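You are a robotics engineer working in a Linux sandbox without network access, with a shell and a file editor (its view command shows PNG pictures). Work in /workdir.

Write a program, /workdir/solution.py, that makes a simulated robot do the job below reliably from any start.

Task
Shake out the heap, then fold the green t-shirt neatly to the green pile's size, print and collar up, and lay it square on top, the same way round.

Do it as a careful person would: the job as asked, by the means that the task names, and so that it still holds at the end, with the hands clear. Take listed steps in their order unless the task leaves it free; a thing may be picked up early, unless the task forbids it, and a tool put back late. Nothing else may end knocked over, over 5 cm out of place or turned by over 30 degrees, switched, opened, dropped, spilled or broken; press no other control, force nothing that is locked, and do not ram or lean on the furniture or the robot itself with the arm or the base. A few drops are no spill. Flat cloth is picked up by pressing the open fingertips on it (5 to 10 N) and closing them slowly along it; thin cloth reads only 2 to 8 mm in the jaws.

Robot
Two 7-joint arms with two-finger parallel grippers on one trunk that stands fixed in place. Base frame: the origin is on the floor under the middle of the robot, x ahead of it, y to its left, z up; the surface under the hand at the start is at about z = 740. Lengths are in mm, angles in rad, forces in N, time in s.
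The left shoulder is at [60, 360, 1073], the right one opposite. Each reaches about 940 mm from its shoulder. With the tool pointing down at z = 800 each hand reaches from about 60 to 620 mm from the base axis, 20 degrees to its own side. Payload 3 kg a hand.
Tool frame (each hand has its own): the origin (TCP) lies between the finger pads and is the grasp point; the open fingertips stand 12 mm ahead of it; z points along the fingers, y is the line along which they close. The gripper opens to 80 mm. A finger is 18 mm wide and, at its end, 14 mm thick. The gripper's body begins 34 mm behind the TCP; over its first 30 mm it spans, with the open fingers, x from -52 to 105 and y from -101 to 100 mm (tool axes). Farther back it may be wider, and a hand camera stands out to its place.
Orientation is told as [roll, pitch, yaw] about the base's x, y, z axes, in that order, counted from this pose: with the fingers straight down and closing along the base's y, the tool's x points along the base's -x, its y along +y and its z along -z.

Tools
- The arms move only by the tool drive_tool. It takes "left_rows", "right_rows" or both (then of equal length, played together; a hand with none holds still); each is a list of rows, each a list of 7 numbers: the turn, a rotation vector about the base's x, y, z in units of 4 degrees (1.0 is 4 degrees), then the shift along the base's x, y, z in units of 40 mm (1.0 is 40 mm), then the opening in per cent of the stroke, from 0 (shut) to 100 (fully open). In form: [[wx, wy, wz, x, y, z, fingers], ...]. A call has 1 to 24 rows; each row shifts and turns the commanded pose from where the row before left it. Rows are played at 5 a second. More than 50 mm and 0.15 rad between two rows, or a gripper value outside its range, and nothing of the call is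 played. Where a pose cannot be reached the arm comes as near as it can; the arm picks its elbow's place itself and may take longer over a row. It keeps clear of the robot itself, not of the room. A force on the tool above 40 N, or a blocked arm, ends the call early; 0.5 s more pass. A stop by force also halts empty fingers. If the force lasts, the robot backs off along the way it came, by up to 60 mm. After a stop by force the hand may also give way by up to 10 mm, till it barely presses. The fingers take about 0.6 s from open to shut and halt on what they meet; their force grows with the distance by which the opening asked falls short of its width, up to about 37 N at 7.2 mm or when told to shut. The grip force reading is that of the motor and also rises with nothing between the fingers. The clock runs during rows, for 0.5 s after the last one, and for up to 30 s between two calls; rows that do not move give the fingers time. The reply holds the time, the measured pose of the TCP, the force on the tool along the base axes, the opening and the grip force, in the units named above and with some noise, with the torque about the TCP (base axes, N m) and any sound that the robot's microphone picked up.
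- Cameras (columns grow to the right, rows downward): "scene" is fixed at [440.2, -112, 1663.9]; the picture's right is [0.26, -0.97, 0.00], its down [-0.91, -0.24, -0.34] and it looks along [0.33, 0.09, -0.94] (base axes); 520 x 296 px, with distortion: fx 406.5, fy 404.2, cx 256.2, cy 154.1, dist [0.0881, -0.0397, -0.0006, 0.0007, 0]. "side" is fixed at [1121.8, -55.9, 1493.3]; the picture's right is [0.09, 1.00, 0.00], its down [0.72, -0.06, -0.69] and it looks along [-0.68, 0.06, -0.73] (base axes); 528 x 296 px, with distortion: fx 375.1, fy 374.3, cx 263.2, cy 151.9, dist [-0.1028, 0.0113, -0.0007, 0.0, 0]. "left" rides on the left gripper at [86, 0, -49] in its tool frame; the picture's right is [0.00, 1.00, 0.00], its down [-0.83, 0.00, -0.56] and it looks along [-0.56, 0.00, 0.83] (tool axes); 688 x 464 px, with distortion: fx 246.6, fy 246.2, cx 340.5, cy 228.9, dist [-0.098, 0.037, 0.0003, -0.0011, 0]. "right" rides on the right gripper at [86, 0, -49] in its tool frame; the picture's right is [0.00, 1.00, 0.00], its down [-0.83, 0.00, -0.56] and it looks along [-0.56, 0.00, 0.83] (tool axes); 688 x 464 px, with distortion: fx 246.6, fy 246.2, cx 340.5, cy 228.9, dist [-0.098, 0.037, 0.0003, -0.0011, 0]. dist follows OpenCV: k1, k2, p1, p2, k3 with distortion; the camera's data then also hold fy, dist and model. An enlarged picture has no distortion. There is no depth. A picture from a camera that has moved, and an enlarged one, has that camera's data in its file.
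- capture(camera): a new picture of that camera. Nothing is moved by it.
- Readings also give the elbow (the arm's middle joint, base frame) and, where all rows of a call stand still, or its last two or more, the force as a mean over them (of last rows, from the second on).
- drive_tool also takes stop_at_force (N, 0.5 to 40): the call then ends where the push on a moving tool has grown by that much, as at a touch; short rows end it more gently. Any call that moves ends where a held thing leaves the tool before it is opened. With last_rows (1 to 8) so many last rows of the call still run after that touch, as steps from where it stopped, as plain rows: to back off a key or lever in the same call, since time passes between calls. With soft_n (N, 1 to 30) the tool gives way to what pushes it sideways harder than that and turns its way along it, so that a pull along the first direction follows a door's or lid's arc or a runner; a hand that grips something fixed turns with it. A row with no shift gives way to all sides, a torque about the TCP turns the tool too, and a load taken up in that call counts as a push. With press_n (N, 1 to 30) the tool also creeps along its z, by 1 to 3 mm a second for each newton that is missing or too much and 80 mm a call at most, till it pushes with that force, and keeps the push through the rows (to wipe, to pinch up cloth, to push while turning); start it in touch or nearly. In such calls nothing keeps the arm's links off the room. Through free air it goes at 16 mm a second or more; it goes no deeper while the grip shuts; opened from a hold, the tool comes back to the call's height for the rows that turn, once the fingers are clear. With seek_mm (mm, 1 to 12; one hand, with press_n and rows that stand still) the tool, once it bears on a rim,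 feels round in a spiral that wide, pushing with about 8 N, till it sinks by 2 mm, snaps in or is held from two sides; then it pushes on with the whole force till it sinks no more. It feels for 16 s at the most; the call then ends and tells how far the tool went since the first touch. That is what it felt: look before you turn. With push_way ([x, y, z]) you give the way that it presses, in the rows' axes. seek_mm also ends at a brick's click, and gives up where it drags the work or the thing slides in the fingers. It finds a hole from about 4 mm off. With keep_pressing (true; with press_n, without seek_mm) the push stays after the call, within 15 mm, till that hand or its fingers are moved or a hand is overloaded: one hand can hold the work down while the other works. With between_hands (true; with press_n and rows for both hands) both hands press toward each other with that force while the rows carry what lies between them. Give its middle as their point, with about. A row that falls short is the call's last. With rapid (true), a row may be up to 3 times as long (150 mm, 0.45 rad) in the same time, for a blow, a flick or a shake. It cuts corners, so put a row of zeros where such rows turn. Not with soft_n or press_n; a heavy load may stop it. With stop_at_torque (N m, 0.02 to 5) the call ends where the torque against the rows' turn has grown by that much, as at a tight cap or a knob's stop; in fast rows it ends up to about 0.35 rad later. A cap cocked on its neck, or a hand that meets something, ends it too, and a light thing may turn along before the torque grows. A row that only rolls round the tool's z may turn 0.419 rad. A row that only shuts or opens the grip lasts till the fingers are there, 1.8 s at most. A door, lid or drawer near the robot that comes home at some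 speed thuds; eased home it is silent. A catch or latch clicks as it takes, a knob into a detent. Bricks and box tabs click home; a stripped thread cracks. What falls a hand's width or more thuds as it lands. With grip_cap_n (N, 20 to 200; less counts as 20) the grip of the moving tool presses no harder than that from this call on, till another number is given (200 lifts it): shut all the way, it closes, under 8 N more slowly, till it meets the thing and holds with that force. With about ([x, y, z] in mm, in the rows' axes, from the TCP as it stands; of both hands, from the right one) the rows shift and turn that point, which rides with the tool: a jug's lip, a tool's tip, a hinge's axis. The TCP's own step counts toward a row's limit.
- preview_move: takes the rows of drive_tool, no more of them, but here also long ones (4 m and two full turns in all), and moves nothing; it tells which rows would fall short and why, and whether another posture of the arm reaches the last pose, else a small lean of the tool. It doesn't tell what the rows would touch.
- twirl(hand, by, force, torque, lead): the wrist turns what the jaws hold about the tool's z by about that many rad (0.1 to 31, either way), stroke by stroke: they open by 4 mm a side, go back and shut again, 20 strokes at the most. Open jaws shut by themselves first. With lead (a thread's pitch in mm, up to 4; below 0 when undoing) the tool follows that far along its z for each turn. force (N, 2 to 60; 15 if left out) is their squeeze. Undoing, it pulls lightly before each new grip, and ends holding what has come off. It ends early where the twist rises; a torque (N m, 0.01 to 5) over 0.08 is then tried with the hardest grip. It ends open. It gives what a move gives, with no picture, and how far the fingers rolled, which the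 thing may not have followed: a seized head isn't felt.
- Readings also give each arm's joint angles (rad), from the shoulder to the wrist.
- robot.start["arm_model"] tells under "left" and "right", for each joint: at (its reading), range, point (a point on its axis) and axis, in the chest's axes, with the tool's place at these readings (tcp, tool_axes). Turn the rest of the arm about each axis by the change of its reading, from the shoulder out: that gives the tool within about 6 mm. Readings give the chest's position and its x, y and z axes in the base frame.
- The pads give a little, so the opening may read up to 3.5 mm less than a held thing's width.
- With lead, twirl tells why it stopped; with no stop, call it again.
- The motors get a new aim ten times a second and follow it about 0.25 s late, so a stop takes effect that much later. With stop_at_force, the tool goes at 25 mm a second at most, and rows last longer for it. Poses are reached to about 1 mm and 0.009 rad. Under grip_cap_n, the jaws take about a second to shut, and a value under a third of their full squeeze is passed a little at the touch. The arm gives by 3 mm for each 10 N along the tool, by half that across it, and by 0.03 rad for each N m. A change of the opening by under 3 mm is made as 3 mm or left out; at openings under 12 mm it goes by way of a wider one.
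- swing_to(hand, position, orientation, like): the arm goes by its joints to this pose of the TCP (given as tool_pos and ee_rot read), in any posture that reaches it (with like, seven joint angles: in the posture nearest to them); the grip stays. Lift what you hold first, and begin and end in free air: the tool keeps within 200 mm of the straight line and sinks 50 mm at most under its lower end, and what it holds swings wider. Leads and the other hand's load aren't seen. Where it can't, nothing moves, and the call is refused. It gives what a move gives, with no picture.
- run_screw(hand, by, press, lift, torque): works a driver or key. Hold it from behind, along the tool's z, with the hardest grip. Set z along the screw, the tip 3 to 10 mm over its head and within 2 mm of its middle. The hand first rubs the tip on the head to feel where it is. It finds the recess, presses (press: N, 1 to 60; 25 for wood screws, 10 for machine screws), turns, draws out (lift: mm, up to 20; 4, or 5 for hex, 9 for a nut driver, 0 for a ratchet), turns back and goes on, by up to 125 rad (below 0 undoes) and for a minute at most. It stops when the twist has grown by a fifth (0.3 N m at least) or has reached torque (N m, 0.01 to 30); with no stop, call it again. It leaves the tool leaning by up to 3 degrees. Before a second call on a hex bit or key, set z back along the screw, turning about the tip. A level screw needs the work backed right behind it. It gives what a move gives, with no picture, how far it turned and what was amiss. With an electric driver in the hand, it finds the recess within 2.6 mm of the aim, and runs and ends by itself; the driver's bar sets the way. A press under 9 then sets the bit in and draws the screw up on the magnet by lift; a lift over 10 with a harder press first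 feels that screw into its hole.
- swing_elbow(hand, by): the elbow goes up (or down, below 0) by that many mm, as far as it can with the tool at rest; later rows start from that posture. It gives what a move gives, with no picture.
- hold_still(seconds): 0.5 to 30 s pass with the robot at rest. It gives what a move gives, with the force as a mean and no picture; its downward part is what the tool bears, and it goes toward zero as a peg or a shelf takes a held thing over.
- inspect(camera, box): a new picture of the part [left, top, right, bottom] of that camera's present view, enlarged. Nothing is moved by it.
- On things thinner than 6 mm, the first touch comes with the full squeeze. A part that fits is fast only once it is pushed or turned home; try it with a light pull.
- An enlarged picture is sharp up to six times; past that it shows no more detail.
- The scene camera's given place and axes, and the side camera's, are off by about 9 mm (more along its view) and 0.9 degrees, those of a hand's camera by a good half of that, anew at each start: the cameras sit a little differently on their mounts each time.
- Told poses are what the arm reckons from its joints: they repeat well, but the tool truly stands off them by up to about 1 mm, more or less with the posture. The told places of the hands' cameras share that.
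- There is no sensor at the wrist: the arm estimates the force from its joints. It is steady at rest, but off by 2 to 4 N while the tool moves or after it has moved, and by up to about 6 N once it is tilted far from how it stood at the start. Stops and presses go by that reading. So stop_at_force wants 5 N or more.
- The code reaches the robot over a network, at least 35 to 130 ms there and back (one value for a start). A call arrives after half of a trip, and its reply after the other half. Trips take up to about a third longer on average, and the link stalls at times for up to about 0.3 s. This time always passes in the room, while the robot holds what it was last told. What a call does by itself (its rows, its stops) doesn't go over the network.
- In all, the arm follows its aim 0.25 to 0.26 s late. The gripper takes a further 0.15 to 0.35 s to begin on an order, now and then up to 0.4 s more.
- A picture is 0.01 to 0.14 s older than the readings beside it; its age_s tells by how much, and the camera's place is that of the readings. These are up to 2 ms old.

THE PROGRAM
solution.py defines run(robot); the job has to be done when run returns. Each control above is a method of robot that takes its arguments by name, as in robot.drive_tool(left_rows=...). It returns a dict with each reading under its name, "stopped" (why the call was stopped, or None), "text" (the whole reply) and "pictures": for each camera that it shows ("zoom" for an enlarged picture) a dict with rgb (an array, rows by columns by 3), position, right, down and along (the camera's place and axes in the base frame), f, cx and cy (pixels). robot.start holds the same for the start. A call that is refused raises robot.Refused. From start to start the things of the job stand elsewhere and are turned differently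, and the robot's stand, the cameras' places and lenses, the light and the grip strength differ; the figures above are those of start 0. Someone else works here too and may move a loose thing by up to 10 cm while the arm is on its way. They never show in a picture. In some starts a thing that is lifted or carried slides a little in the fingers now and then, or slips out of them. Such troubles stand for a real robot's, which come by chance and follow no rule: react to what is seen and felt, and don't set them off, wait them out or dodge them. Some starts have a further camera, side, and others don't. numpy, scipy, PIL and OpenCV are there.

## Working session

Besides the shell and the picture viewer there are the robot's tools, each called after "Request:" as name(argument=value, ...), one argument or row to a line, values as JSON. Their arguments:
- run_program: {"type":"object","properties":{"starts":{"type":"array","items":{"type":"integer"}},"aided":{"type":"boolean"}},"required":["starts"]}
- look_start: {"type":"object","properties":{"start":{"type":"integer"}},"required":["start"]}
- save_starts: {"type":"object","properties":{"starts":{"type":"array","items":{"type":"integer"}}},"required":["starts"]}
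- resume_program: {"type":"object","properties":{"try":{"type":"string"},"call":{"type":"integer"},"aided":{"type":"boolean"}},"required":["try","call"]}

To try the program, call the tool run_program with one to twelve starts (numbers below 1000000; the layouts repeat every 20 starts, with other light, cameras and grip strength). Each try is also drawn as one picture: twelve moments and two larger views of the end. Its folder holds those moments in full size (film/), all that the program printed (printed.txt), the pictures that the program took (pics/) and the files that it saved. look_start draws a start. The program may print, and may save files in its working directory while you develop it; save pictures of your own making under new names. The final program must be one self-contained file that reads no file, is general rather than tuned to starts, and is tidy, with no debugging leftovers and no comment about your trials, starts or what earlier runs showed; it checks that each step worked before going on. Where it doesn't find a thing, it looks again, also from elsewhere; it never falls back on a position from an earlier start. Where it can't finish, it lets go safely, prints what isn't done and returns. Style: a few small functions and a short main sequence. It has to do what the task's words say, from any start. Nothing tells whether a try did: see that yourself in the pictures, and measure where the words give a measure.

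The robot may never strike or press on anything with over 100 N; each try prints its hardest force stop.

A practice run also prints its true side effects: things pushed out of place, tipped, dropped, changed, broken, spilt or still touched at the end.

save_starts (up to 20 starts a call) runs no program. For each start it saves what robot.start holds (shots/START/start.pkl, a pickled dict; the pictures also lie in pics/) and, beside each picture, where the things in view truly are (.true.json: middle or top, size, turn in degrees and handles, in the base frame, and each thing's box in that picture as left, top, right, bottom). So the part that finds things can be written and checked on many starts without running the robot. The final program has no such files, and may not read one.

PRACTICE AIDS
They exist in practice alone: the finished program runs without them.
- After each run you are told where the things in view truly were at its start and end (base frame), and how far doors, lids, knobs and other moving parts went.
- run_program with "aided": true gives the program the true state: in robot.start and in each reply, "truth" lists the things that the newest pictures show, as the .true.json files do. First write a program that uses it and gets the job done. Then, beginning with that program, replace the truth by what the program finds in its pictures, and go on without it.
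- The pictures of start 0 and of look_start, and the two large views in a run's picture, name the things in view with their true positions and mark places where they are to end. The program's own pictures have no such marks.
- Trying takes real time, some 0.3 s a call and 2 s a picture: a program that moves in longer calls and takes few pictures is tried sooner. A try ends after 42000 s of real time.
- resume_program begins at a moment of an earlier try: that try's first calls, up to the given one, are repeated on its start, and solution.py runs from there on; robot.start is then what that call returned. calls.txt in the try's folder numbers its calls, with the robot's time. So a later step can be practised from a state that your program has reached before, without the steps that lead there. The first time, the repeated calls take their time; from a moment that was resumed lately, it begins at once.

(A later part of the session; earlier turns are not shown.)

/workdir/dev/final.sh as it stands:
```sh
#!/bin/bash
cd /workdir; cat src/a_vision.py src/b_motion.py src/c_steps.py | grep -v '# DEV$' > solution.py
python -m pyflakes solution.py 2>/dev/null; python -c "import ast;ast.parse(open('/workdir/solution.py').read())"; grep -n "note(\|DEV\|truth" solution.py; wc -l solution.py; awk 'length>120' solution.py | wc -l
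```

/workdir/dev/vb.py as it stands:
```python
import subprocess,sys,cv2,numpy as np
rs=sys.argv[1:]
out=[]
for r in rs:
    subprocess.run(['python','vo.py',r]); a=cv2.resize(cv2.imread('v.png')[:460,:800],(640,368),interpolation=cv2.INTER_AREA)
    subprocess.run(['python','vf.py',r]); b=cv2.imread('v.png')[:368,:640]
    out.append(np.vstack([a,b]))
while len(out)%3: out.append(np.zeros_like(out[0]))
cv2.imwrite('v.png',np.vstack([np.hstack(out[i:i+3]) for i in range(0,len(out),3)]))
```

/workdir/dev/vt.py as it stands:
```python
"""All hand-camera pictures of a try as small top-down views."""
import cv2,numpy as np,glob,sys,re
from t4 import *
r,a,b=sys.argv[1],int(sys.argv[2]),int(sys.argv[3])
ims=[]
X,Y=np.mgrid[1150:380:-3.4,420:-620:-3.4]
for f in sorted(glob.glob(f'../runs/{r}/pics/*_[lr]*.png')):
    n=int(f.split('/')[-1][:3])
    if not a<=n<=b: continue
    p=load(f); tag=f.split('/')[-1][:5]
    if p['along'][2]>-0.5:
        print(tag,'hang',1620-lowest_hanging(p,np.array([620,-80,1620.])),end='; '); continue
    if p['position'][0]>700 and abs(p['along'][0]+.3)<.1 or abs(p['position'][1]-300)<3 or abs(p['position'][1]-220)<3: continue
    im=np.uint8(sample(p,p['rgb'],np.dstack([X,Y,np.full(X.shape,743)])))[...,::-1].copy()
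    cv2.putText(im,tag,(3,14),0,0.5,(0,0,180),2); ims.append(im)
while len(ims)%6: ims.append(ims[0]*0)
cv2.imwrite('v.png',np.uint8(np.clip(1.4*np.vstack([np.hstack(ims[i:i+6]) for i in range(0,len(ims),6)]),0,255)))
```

View /workdir/dev/v.png

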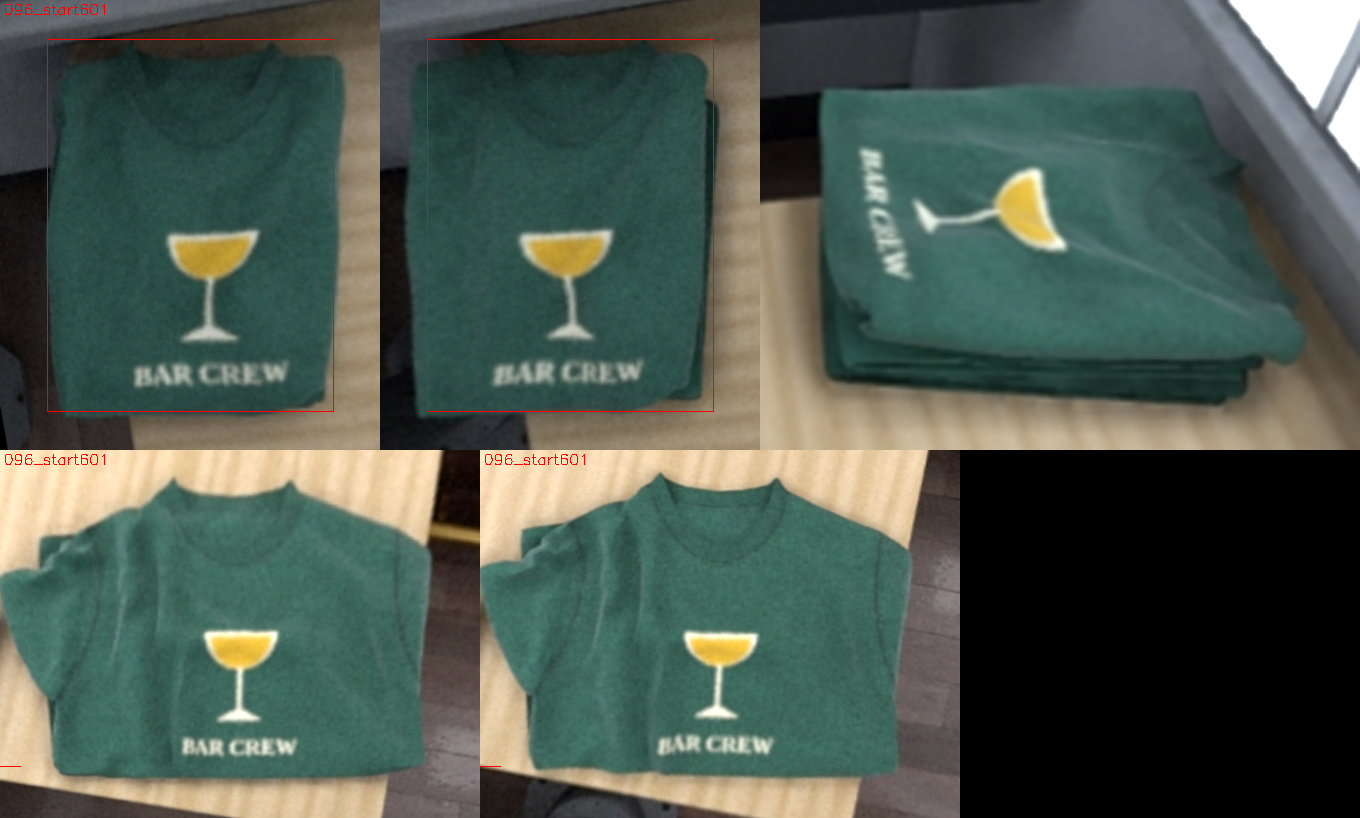

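```bash
cd /workdir; bash dev/final.sh; rm -rf src_097; cp -r src src_097; grep -n "FAULT\|start_no\|TooLong" solution.py
```

```text
757 solution.py
0
```

Request:
run_program(
  starts=[701,702,703,704,705,707,709,713,716,717,718,719],
)

```text
start 701: the program ran to its end; ended at 286 s after 150 calls; force stops 0; side effects: none; picture: runs/097_start701/film.png
truly, at the start (base frame, mm): green t-shirt middle [698.0, -233.0, 784.0], its own corners (two of the hem, then the upper outer ends) [[792.0, -225.0, 743.0], [688.0, -251.0, 742.0], [779.0, -108.0, 752.0], [767.0, -292.0, 741.0]], the middle of its top edge [589.0, -201.0, 744.0], 12% lying open; folded green t-shirt middle [781.0, 319.0, 769.0], turned -96.0 degrees; folded green t-shirt middle [785.0, 306.0, 749.0], turned -98.0 degrees
truly, at the end (base frame, mm): green t-shirt middle [768.0, 329.0, 791.0], its own corners (two of the hem, then the upper outer ends) [[890.0, 388.0, 781.0], [890.0, 322.0, 780.0], [819.0, 386.0, 780.0], [833.0, 291.0, 789.0]], the middle of its top edge [953.0, 361.0, 781.0], 29% lying open

start 702: the program ran to its end; ended at 315 s after 161 calls; force stops 0; side effects: none; picture: runs/097_start702/film.png
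truly, at the start (base frame, mm): green t-shirt middle [698.0, -232.0, 784.0], its own corners (two of the hem, then the upper outer ends) [[792.0, -225.0, 743.0], [688.0, -251.0, 742.0], [779.0, -107.0, 752.0], [767.0, -292.0, 741.0]], the middle of its top edge [589.0, -201.0, 744.0], 12% lying open; folded green t-shirt middle [768.0, 250.0, 769.0], turned -72.0 degrees; folded green t-shirt middle [772.0, 243.0, 749.0], turned -75.0 degrees
truly, at the end (base frame, mm): green t-shirt middle [749.0, 244.0, 790.0], its own corners (two of the hem, then the upper outer ends) [[862.0, 318.0, 781.0], [885.0, 261.0, 781.0], [773.0, 306.0, 780.0], [816.0, 244.0, 791.0]], the middle of its top edge [919.0, 326.0, 781.0], 29% lying open

start 703: the program ran to its end; ended at 361 s after 187 calls; force stops 1, the hardest at 40 N; side effects: none; picture: runs/097_start703/film.png
truly, at the start (base frame, mm): green t-shirt middle [698.0, -233.0, 784.0], its own corners (two of the hem, then the upper outer ends) [[792.0, -225.0, 743.0], [688.0, -251.0, 742.0], [779.0, -108.0, 752.0], [767.0, -292.0, 741.0]], the middle of its top edge [589.0, -201.0, 744.0], 12% lying open; folded green t-shirt middle [804.0, 323.0, 769.0], turned -96.0 degrees; folded green t-shirt middle [808.0, 310.0, 749.0], turned -99.0 degrees
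truly, at the end (base frame, mm): green t-shirt middle [791.0, 329.0, 790.0], its own corners (two of the hem, then the upper outer ends) [[917.0, 385.0, 781.0], [903.0, 319.0, 792.0], [864.0, 388.0, 780.0], [843.0, 281.0, 789.0]], the middle of its top edge [979.0, 352.0, 781.0], 29% lying open

start 704: the program ran to its end; ended at 291 s after 149 calls; force stops 0; side effects: none; picture: runs/097_start704/film.png
truly, at the start (base frame, mm): green t-shirt middle [682.0, -188.0, 784.0], its own corners (two of the hem, then the upper outer ends) [[588.0, -195.0, 743.0], [692.0, -169.0, 742.0], [601.0, -313.0, 752.0], [613.0, -128.0, 741.0]], the middle of its top edge [791.0, -219.0, 744.0], 12% lying open; folded green t-shirt middle [788.0, 292.0, 769.0], turned -103.0 degrees; folded green t-shirt middle [789.0, 286.0, 749.0], turned -105.0 degrees
truly, at the end (base frame, mm): green t-shirt middle [780.0, 306.0, 790.0], its own corners (two of the hem, then the upper outer ends) [[913.0, 339.0, 781.0], [921.0, 277.0, 781.0], [844.0, 363.0, 780.0], [836.0, 259.0, 789.0]], the middle of its top edge [967.0, 319.0, 781.0], 28% lying open

start 705: the program ran to its end; ended at 317 s after 164 calls; force stops 0; side effects: none; picture: runs/097_start705/film.png
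truly, at the start (base frame, mm): green t-shirt middle [698.0, -233.0, 784.0], its own corners (two of the hem, then the upper outer ends) [[792.0, -225.0, 743.0], [688.0, -251.0, 742.0], [779.0, -108.0, 752.0], [767.0, -292.0, 741.0]], the middle of its top edge [589.0, -201.0, 744.0], 12% lying open; folded green t-shirt middle [841.0, 276.0, 769.0], turned -107.0 degrees; folded green t-shirt middle [841.0, 276.0, 749.0], turned -109.0 degrees
truly, at the end (base frame, mm): green t-shirt middle [827.0, 285.0, 790.0], its own corners (two of the hem, then the upper outer ends) [[957.0, 301.0, 781.0], [949.0, 238.0, 791.0], [877.0, 341.0, 780.0], [893.0, 231.0, 788.0]], the middle of its top edge [1019.0, 271.0, 781.0], 29% lying open

start 707: the program ran to its end; ended at 281 s after 149 calls; force stops 0; side effects: none; picture: runs/097_start707/film.png
truly, at the start (base frame, mm): green t-shirt middle [682.0, -188.0, 784.0], its own corners (two of the hem, then the upper outer ends) [[588.0, -195.0, 743.0], [692.0, -169.0, 742.0], [601.0, -313.0, 752.0], [613.0, -128.0, 741.0]], the middle of its top edge [791.0, -219.0, 744.0], 12% lying open; folded green t-shirt middle [809.0, 295.0, 769.0], turned -93.0 degrees; folded green t-shirt middle [814.0, 283.0, 749.0], turned -96.0 degrees
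truly, at the end (base frame, mm): green t-shirt middle [797.0, 301.0, 790.0], its own corners (two of the hem, then the upper outer ends) [[937.0, 356.0, 781.0], [939.0, 298.0, 781.0], [845.0, 360.0, 780.0], [855.0, 289.0, 793.0]], the middle of its top edge [977.0, 330.0, 781.0], 28% lying open

start 709: the program ran to its end; ended at 286 s after 151 calls; force stops 0; side effects: none; picture: runs/097_start709/film.png
truly, at the start (base frame, mm): green t-shirt middle [682.0, -188.0, 784.0], its own corners (two of the hem, then the upper outer ends) [[588.0, -195.0, 743.0], [692.0, -169.0, 742.0], [601.0, -313.0, 752.0], [613.0, -128.0, 741.0]], the middle of its top edge [791.0, -219.0, 744.0], 12% lying open; folded green t-shirt middle [735.0, 323.0, 769.0], turned -97.0 degrees; folded green t-shirt middle [738.0, 312.0, 749.0], turned -100.0 degrees
truly, at the end (base frame, mm): green t-shirt middle [715.0, 335.0, 791.0], its own corners (two of the hem, then the upper outer ends) [[865.0, 398.0, 781.0], [847.0, 317.0, 781.0], [761.0, 403.0, 780.0], [773.0, 329.0, 785.0]], the middle of its top edge [896.0, 353.0, 781.0], 28% lying open

start 713: the program ran to its end; ended at 274 s after 147 calls; force stops 0; side effects: none; picture: runs/097_start713/film.png
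truly, at the start (base frame, mm): green t-shirt middle [682.0, -188.0, 784.0], its own corners (two of the hem, then the upper outer ends) [[588.0, -195.0, 743.0], [692.0, -169.0, 742.0], [601.0, -313.0, 752.0], [613.0, -128.0, 741.0]], the middle of its top edge [791.0, -219.0, 744.0], 12% lying open; folded green t-shirt middle [820.0, 330.0, 769.0], turned -79.0 degrees; folded green t-shirt middle [825.0, 330.0, 749.0], turned -82.0 degrees
truly, at the end (base frame, mm): green t-shirt middle [806.0, 327.0, 791.0], its own corners (two of the hem, then the upper outer ends) [[933.0, 430.0, 781.0], [944.0, 342.0, 780.0], [848.0, 401.0, 780.0], [866.0, 309.0, 788.0]], the middle of its top edge [974.0, 384.0, 781.0], 28% lying open

start 716: the program ran to its end; ended at 287 s after 153 calls; force stops 0; side effects: none; picture: runs/097_start716/film.png
truly, at the start (base frame, mm): green t-shirt middle [682.0, -188.0, 784.0], its own corners (two of the hem, then the upper outer ends) [[588.0, -195.0, 743.0], [692.0, -169.0, 742.0], [601.0, -313.0, 752.0], [613.0, -128.0, 741.0]], the middle of its top edge [791.0, -219.0, 744.0], 12% lying open
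truly, at the end (base frame, mm): green t-shirt middle [824.0, 300.0, 790.0], its own corners (two of the hem, then the upper outer ends) [[963.0, 332.0, 781.0], [958.0, 253.0, 781.0], [885.0, 348.0, 780.0], [874.0, 250.0, 788.0]], the middle of its top edge [1014.0, 304.0, 781.0], 29% lying open

start 717: the program ran to its end; ended at 297 s after 159 calls; force stops 0; side effects: none; picture: runs/097_start717/film.png
truly, at the start (base frame, mm): green t-shirt middle [682.0, -188.0, 784.0], its own corners (two of the hem, then the upper outer ends) [[588.0, -195.0, 743.0], [692.0, -169.0, 742.0], [601.0, -313.0, 752.0], [613.0, -128.0, 741.0]], the middle of its top edge [791.0, -219.0, 744.0], 12% lying open; folded green t-shirt middle [782.0, 291.0, 769.0], turned -92.0 degrees; folded green t-shirt middle [787.0, 280.0, 749.0], turned -95.0 degrees
truly, at the end (base frame, mm): green t-shirt middle [768.0, 301.0, 790.0], its own corners (two of the hem, then the upper outer ends) [[886.0, 376.0, 780.0], [892.0, 312.0, 784.0], [834.0, 375.0, 783.0], [825.0, 265.0, 792.0]], the middle of its top edge [952.0, 345.0, 781.0], 29% lying open

start 718: the program ran to its end; ended at 299 s after 149 calls; force stops 0; side effects: none; picture: runs/097_start718/film.png
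truly, at the start (base frame, mm): green t-shirt middle [698.0, -233.0, 784.0], its own corners (two of the hem, then the upper outer ends) [[792.0, -225.0, 743.0], [688.0, -251.0, 742.0], [779.0, -108.0, 752.0], [767.0, -292.0, 741.0]], the middle of its top edge [589.0, -201.0, 744.0], 12% lying open; folded green t-shirt middle [784.0, 341.0, 769.0], turned -97.0 degrees; folded green t-shirt middle [787.0, 329.0, 749.0], turned -100.0 degrees
truly, at the end (base frame, mm): green t-shirt middle [770.0, 359.0, 791.0], its own corners (two of the hem, then the upper outer ends) [[897.0, 388.0, 787.0], [913.0, 323.0, 781.0], [832.0, 418.0, 780.0], [822.0, 315.0, 788.0]], the middle of its top edge [957.0, 374.0, 781.0], 28% lying open

start 719: the program ran to its end; ended at 282 s after 149 calls; force stops 0; side effects: none; picture: runs/097_start719/film.png
truly, at the start (base frame, mm): green t-shirt middle [698.0, -232.0, 784.0], its own corners (two of the hem, then the upper outer ends) [[792.0, -225.0, 743.0], [688.0, -251.0, 742.0], [779.0, -107.0, 752.0], [767.0, -292.0, 741.0]], the middle of its top edge [589.0, -201.0, 744.0], 12% lying open; folded green t-shirt middle [710.0, 289.0, 769.0], turned -89.0 degrees; folded green t-shirt middle [716.0, 281.0, 749.0], turned -92.0 degrees
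truly, at the end (base frame, mm): green t-shirt middle [693.0, 291.0, 790.0], its own corners (two of the hem, then the upper outer ends) [[827.0, 342.0, 781.0], [831.0, 277.0, 780.0], [737.0, 341.0, 780.0], [762.0, 255.0, 795.0]], the middle of its top edge [873.0, 339.0, 781.0], 29% lying open
```

```bash
cd /workdir/dev; cmp ../solution.py ../runs/097_start701/solution.py && echo same; tail ../runs/097*/printed.txt; python me.py 097; python vb.py $(cd ../runs; ls -d 097* | head -6); cp v.png v1.png; python vb.py $(cd ../runs; ls -d 097* | tail -6); cp v.png v2.png
```

```text
same
==> ../runs/097_start701/printed.txt <==

==> ../runs/097_start702/printed.txt <==

==> ../runs/097_start703/printed.txt <==

==> ../runs/097_start704/printed.txt <==

==> ../runs/097_start705/printed.txt <==

==> ../runs/097_start707/printed.txt <==

==> ../runs/097_start709/printed.txt <==

==> ../runs/097_start713/printed.txt <==

==> ../runs/097_start716/printed.txt <==

==> ../runs/097_start717/printed.txt <==

==> ../runs/097_start718/printed.txt <==

==> ../runs/097_start719/printed.txt <==
097_start701  pile [597 323  78] top [-32   6   6] bare [ 166  146  145 -182 -183  142 -146] fold [ 182  161  163 -188 -180  143 -146] halved [ 221 -143 -148 -150  131   13]
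097_start702  pile [582 316  82] top [-31  -1   1] bare [ 166  146  145 -182 -183  142 -148] fold [ 185  168  166 -185 -180  142 -146] halved [ 219 -148 -147 -147  136   13]
097_start703  pile [595 323  78] top [-27   1   5] bare [ 171  150  150 -185 -186  145 -149] fold [ 192  163  180 -197 -184  146 -146] halved [ 212 -147 -152 -157  130   13]
097_start704  pile [593 321  78] top [-34   3   2] bare [ 167  146  146 -183 -184  141 -148] fold [ 185  162  165 -187 -178  141 -145] halved [ 218 -141 -140 -144  136   13]
097_start705  pile [583 316  81] top [-35   0   3] bare [ 169  149  148 -185 -185  144 -148] fold [ 183  164  162 -197 -189  143 -147] halved [ 221 -155 -152 -152  140   11]
097_start707  pile [588 320  79] top [-39   3   1] bare [ 172  152  152 -187 -188  146 -152] fold [ 183  166  164 -187 -187  151 -148] halved [ 217 -141 -144 -148  142   13]
097_start709  pile [592 321  78] top [-43   1   2] bare [ 170  149  149 -185 -204  142 -149] fold [ 177  159  151 -192 -196  148 -147] halved [ 216 -140 -144 -145  144   13]
097_start713  pile [589 322  81] top [-37  -2   1] bare [ 166  147  145 -182 -183  141 -146] fold [ 176  159  168 -182 -181  145 -145] halved [ 219 -142 -143 -148  142   13]
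097_start716  pile [598 323  77] top [-34   7   3] bare [ 172  151  152 -186 -187  144 -151] fold [ 188  167  169 -191 -184  149 -150] halved [ 221 -139 -142 -146  134   13]
097_start717  pile [603 326  77] top [-27  -2   4] bare [ 164  143  144 -181 -182  140 -146] fold [ 185  157  171 -192 -180  140 -144] halved [ 218 -149 -153 -156  136   12]
097_start718  pile [586 318  80] top [-35   1   2] bare [ 165  145  145 -182 -183  141 -146] fold [ 180  163  163 -187 -179  140 -145] halved [ 215 -145 -148 -147  140   12]
097_start719  pile [599 322  78] top [-35   1   3] bare [ 165  145  144 -181 -183  139 -145] fold [ 178  156  163 -189 -179  139 -144] halved [ 220 -142 -144 -148  136   13]
```

View /workdir/dev/v1.png

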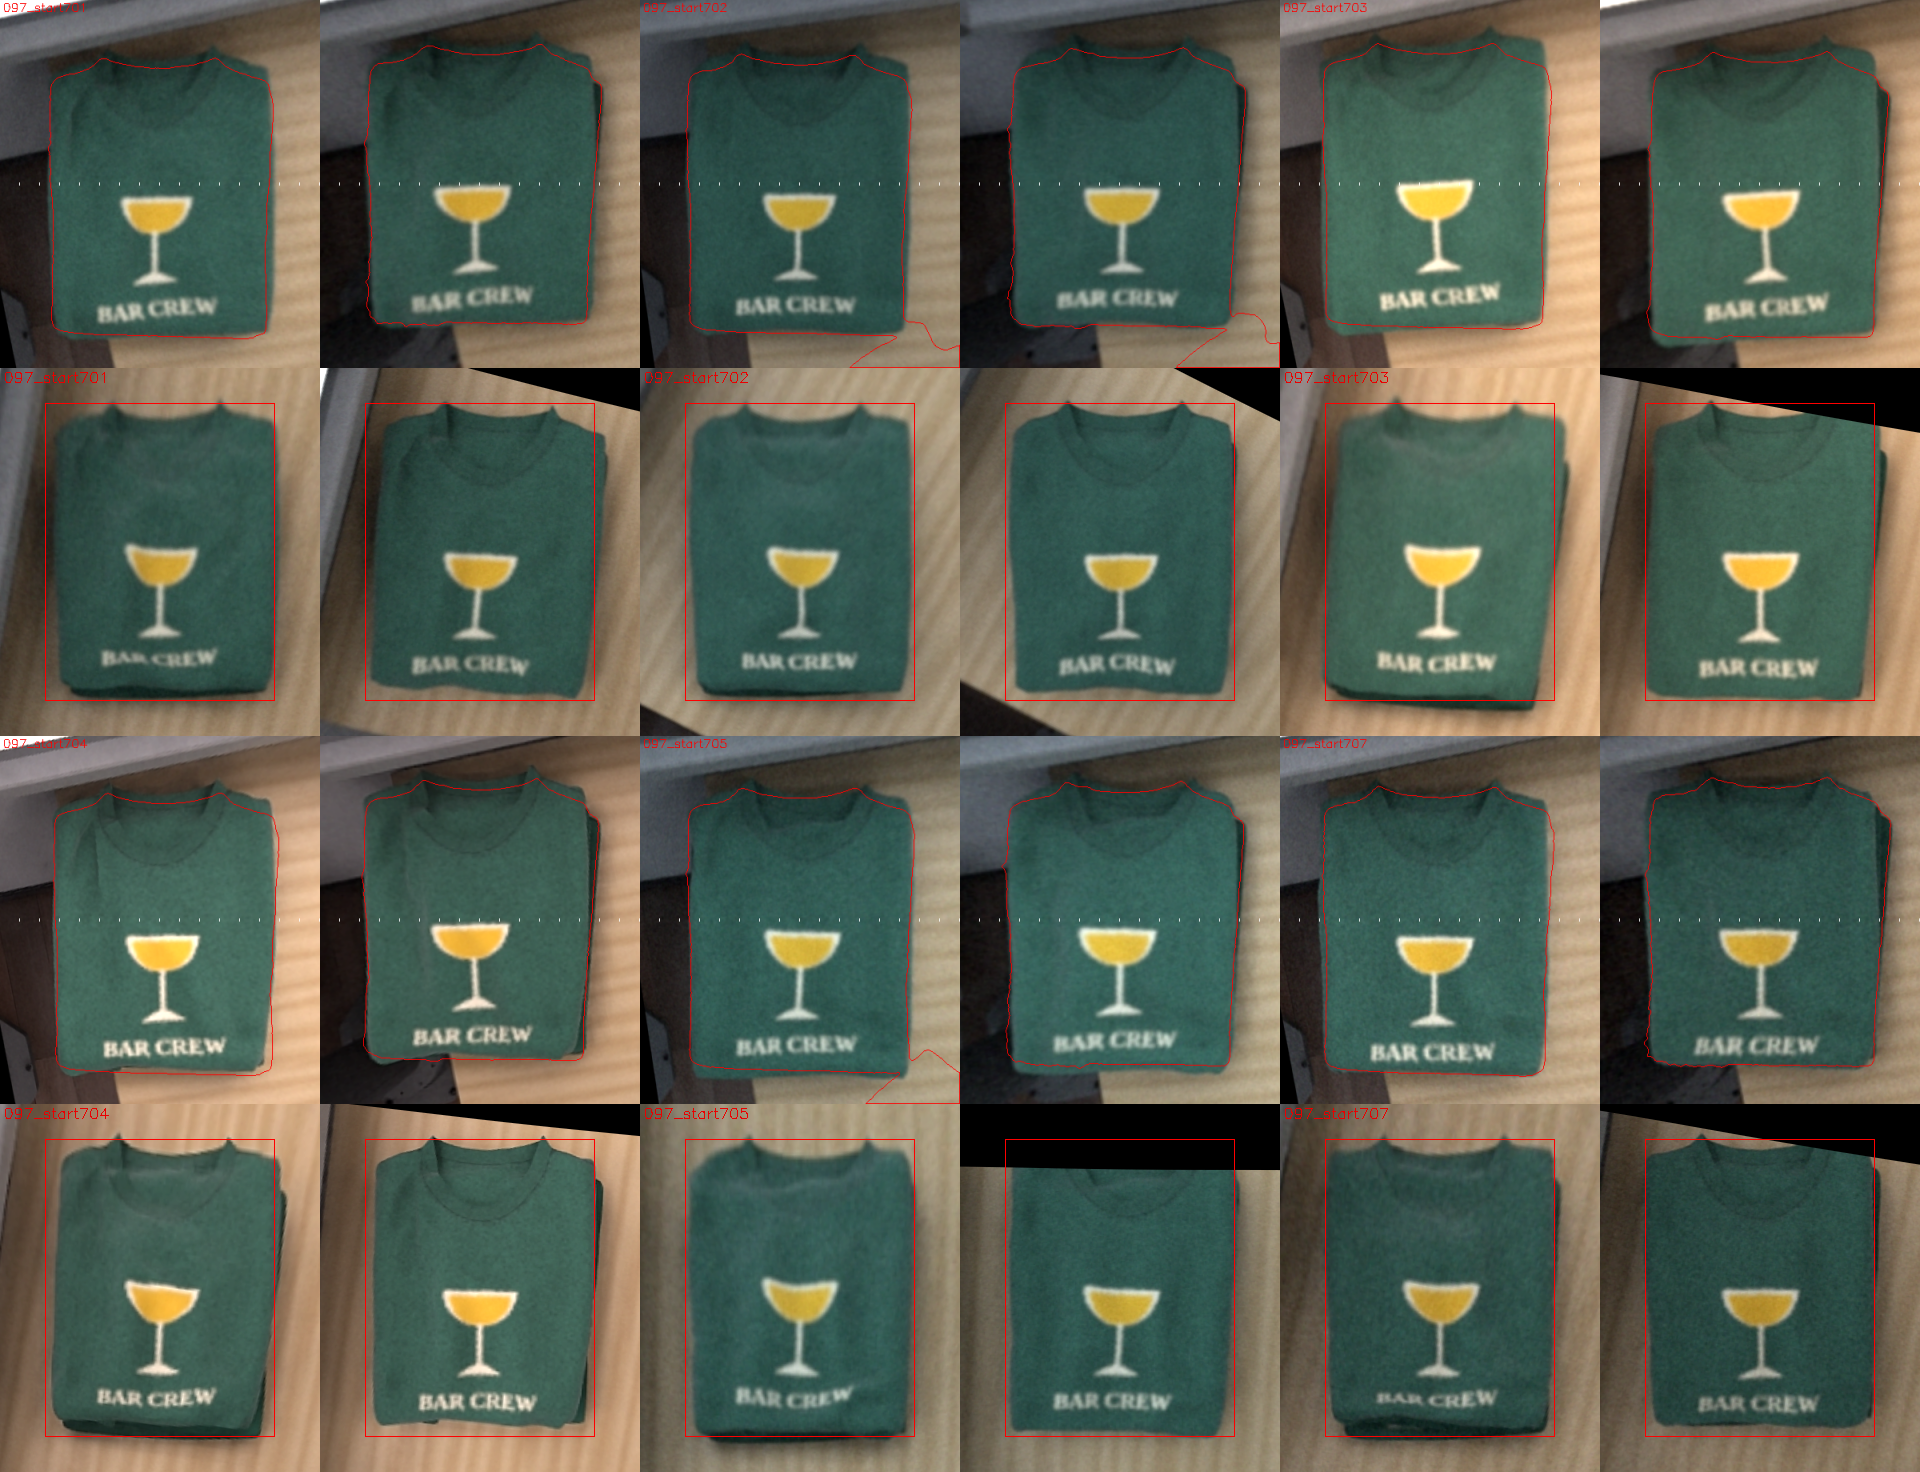

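View /workdir/dev/v2.png

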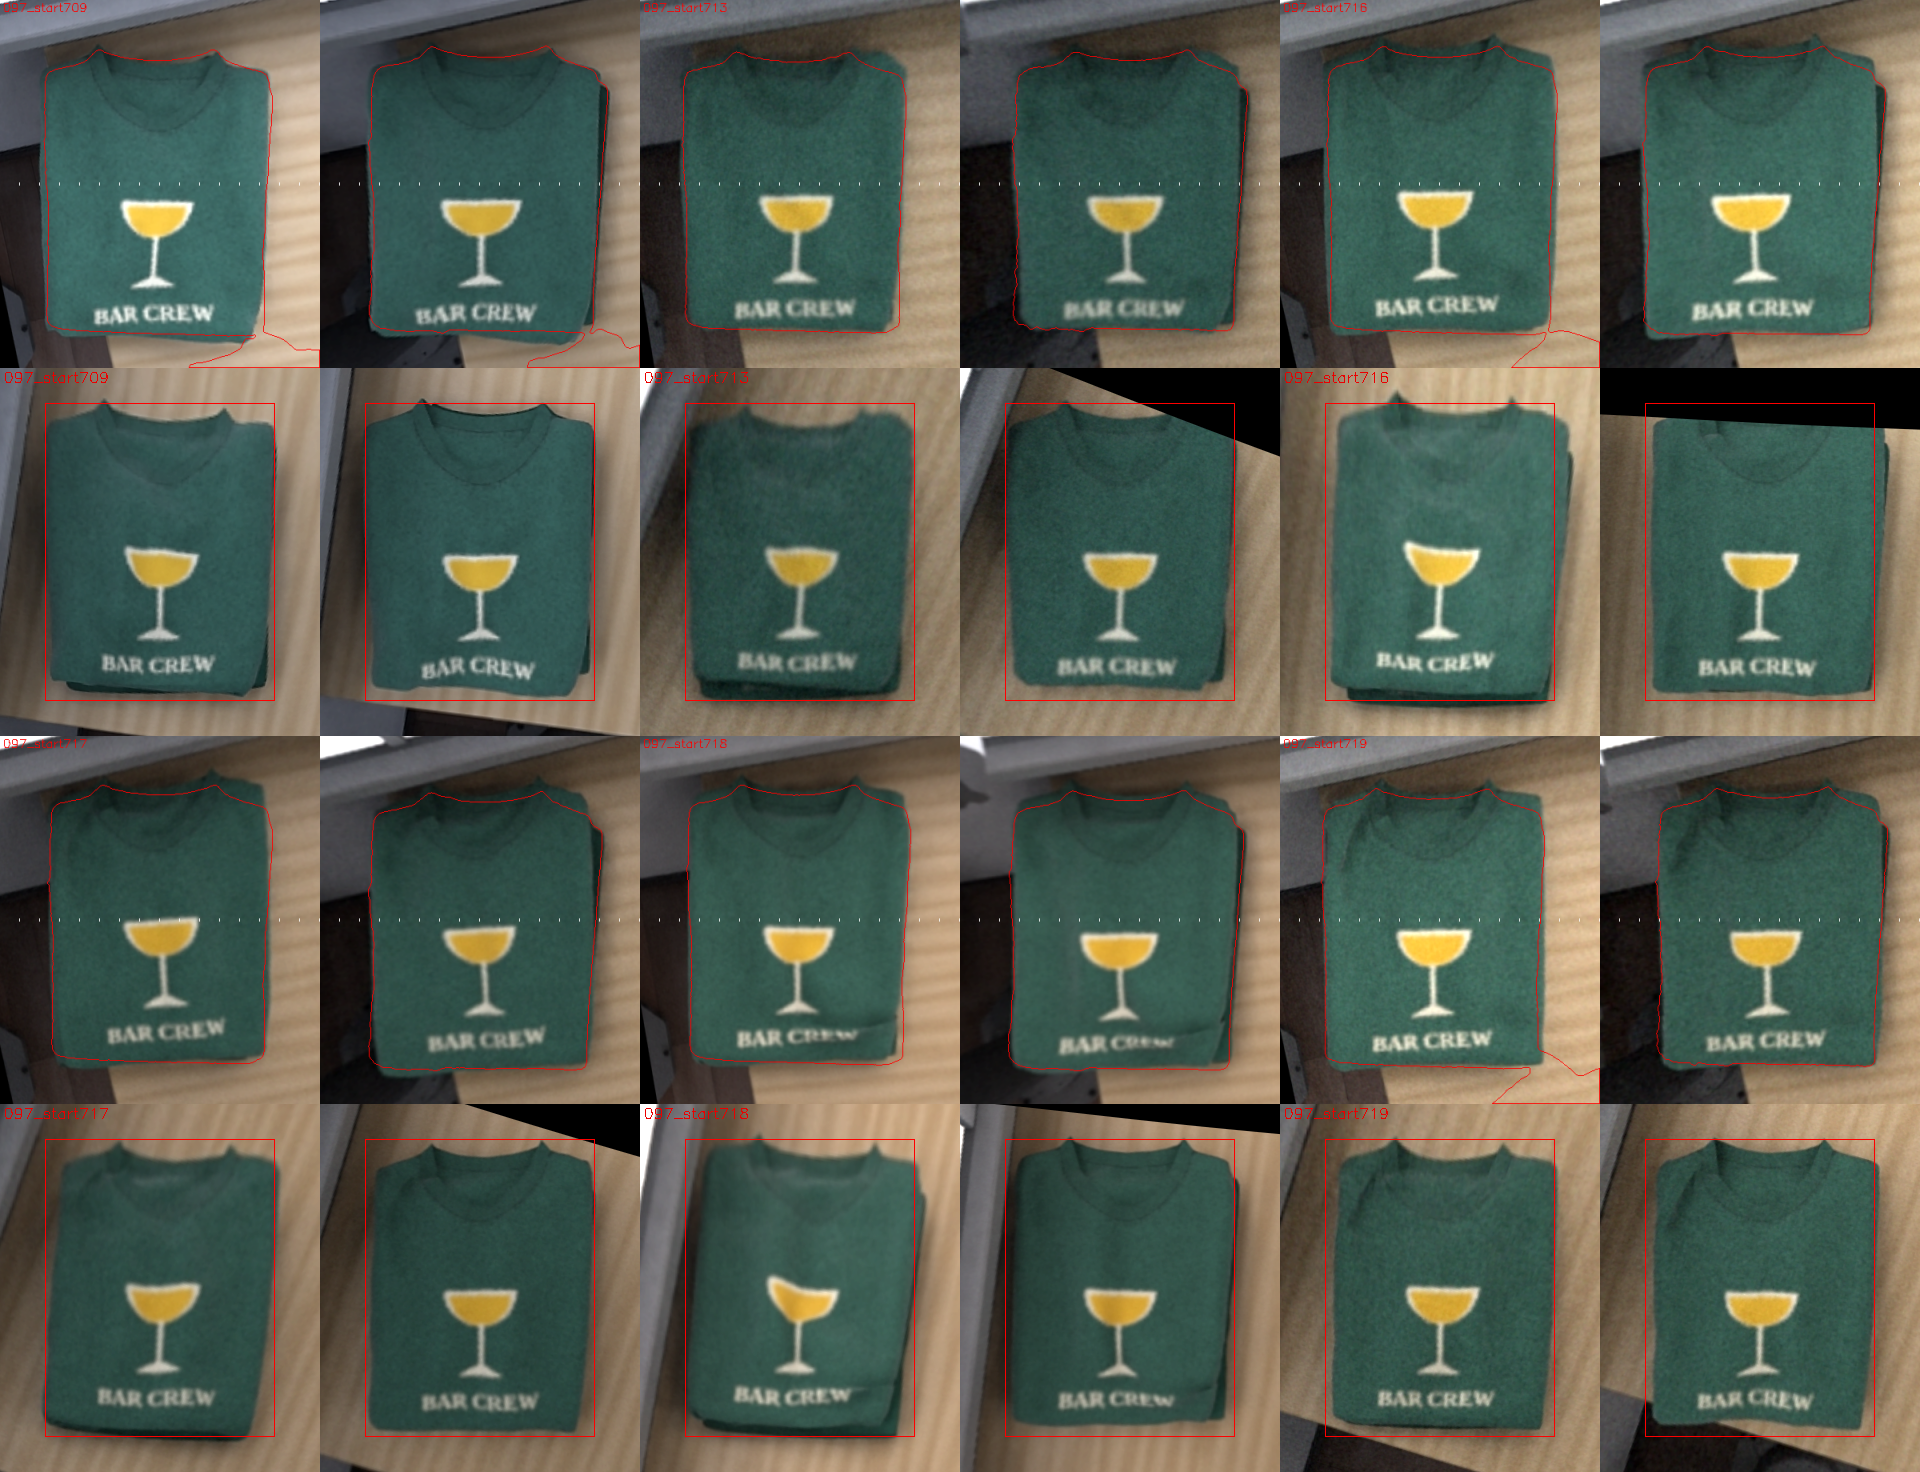

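```bash
cd /workdir/dev; for s in 702 703 705 717 716; do python vt.py 097_start$s 1 999; echo; cp v.png /tmp/v$s.png; done; python - <<'EOF'
import cv2,numpy as np
ims=[]
for s in (702,703,705,717,716):
    im=cv2.imread(f'/tmp/v{s}.png'); cv2.putText(im,str(s),(3,45),0,0.9,(200,0,0),2); ims.append(im)
cv2.imwrite('v.png',cv2.resize(np.vstack(ims),None,fx=0.8,fy=0.8,interpolation=cv2.INTER_AREA))
EOF
awk '{printf "%s:%s%s ",$1,$2,($4=="capture"?"C":"")}' ../runs/097_start703/calls.txt
```

```text
061_l hang 776.0; 063_l hang 772.0; 
045_l hang 758.0; 047_l hang 752.0; 064_l hang 762.0; 067_l hang 764.0; 095_l hang 784.0; 097_l hang 784.0; 
065_l hang 756.0; 067_l hang 748.0; 
046_l hang 748.0; 048_l hang 740.0; 
048_l hang 770.0; 050_l hang 762.0; 
1:1.2 2:1.3C 3:3.9 4:4.0C 5:6.4 6:9.3 7:10.7 8:11.9 9:13.1 10:14.3 11:15.5 12:20.9 13:26.2 14:31.6 15:35.5 16:36.5 17:38.9 18:39.0C 19:41.6 20:41.7C 21:44.1 22:45.4 23:45.5C 24:48.1 25:48.2C 26:50.6 27:50.7C 28:55.0 29:58.4 30:59.4 31:60.6 32:62.2 33:64.6 34:68.4 35:68.5C 36:69.3 37:69.4C 38:71.6 39:75.4 40:75.5C 41:77.5 42:78.5 43:79.7 44:80.9 45:81.9 46:82.7 47:83.7 48:88.1 49:92.4 50:92.5C 51:93.4 52:93.5C 53:95.7 54:99.5 55:99.6C 56:101.6 57:102.6 58:103.8 59:105.0 60:106.6 61:108.1 62:111.1 63:115.7 64:117.6 65:118.8 66:121.0 67:121.1C 68:122.4 69:123.5 70:127.3 71:131.8 72:135.1 73:138.7 74:138.8C 75:139.7 76:139.7C 77:142.0 78:146.5 79:146.6C 80:148.7 81:149.7 82:150.9 83:152.2 84:154.6 85:155.9 86:159.7 87:163.7 88:164.9 89:166.3 90:168.5 91:168.6C 92:170.6 93:171.7 94:174.1 95:174.2C 96:176.8 97:176.9C 98:179.3 99:183.0 100:185.5 101:186.5 102:187.7 103:188.9 104:194.5 105:195.9 106:198.7 107:200.5 108:205.8 109:207.2 110:208.6 111:210.9 112:211.1C 113:213.7 114:213.8C 115:216.2 116:219.8 117:222.6 118:223.6 119:224.7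 120:230.3 121:232.7 122:235.7 123:239.7 124:240.9 125:242.3 126:244.2 127:244.3C 128:246.9 129:247.1C 130:249.4 131:250.6 132:250.7C 133:253.3 134:253.4C 135:255.8 136:259.2 137:261.8 138:262.8 139:263.9 140:269.5 141:271.7 142:275.7 143:278.7 144:281.9 145:287.5 146:289.2 147:292.2 148:294.6 149:295.8 150:296.9 151:298.1 152:300.3 153:302.5 154:302.6C 155:305.2 156:305.2C 157:307.6 158:308.9 159:308.9C 160:311.6 161:311.7C 162:314.1 163:318.3 164:320.1 165:322.7 166:324.5 167:325.6 168:327.4 169:331.9 170:332.8 171:333.8 172:336.0 173:336.1C 174:338.7 175:338.8C 176:341.2 177:344.7 178:346.9 179:348.7 180:351.3 181:352.3 182:353.7 183:355.5 184:355.6C 185:358.2 186:358.3C 187:360.7 
```

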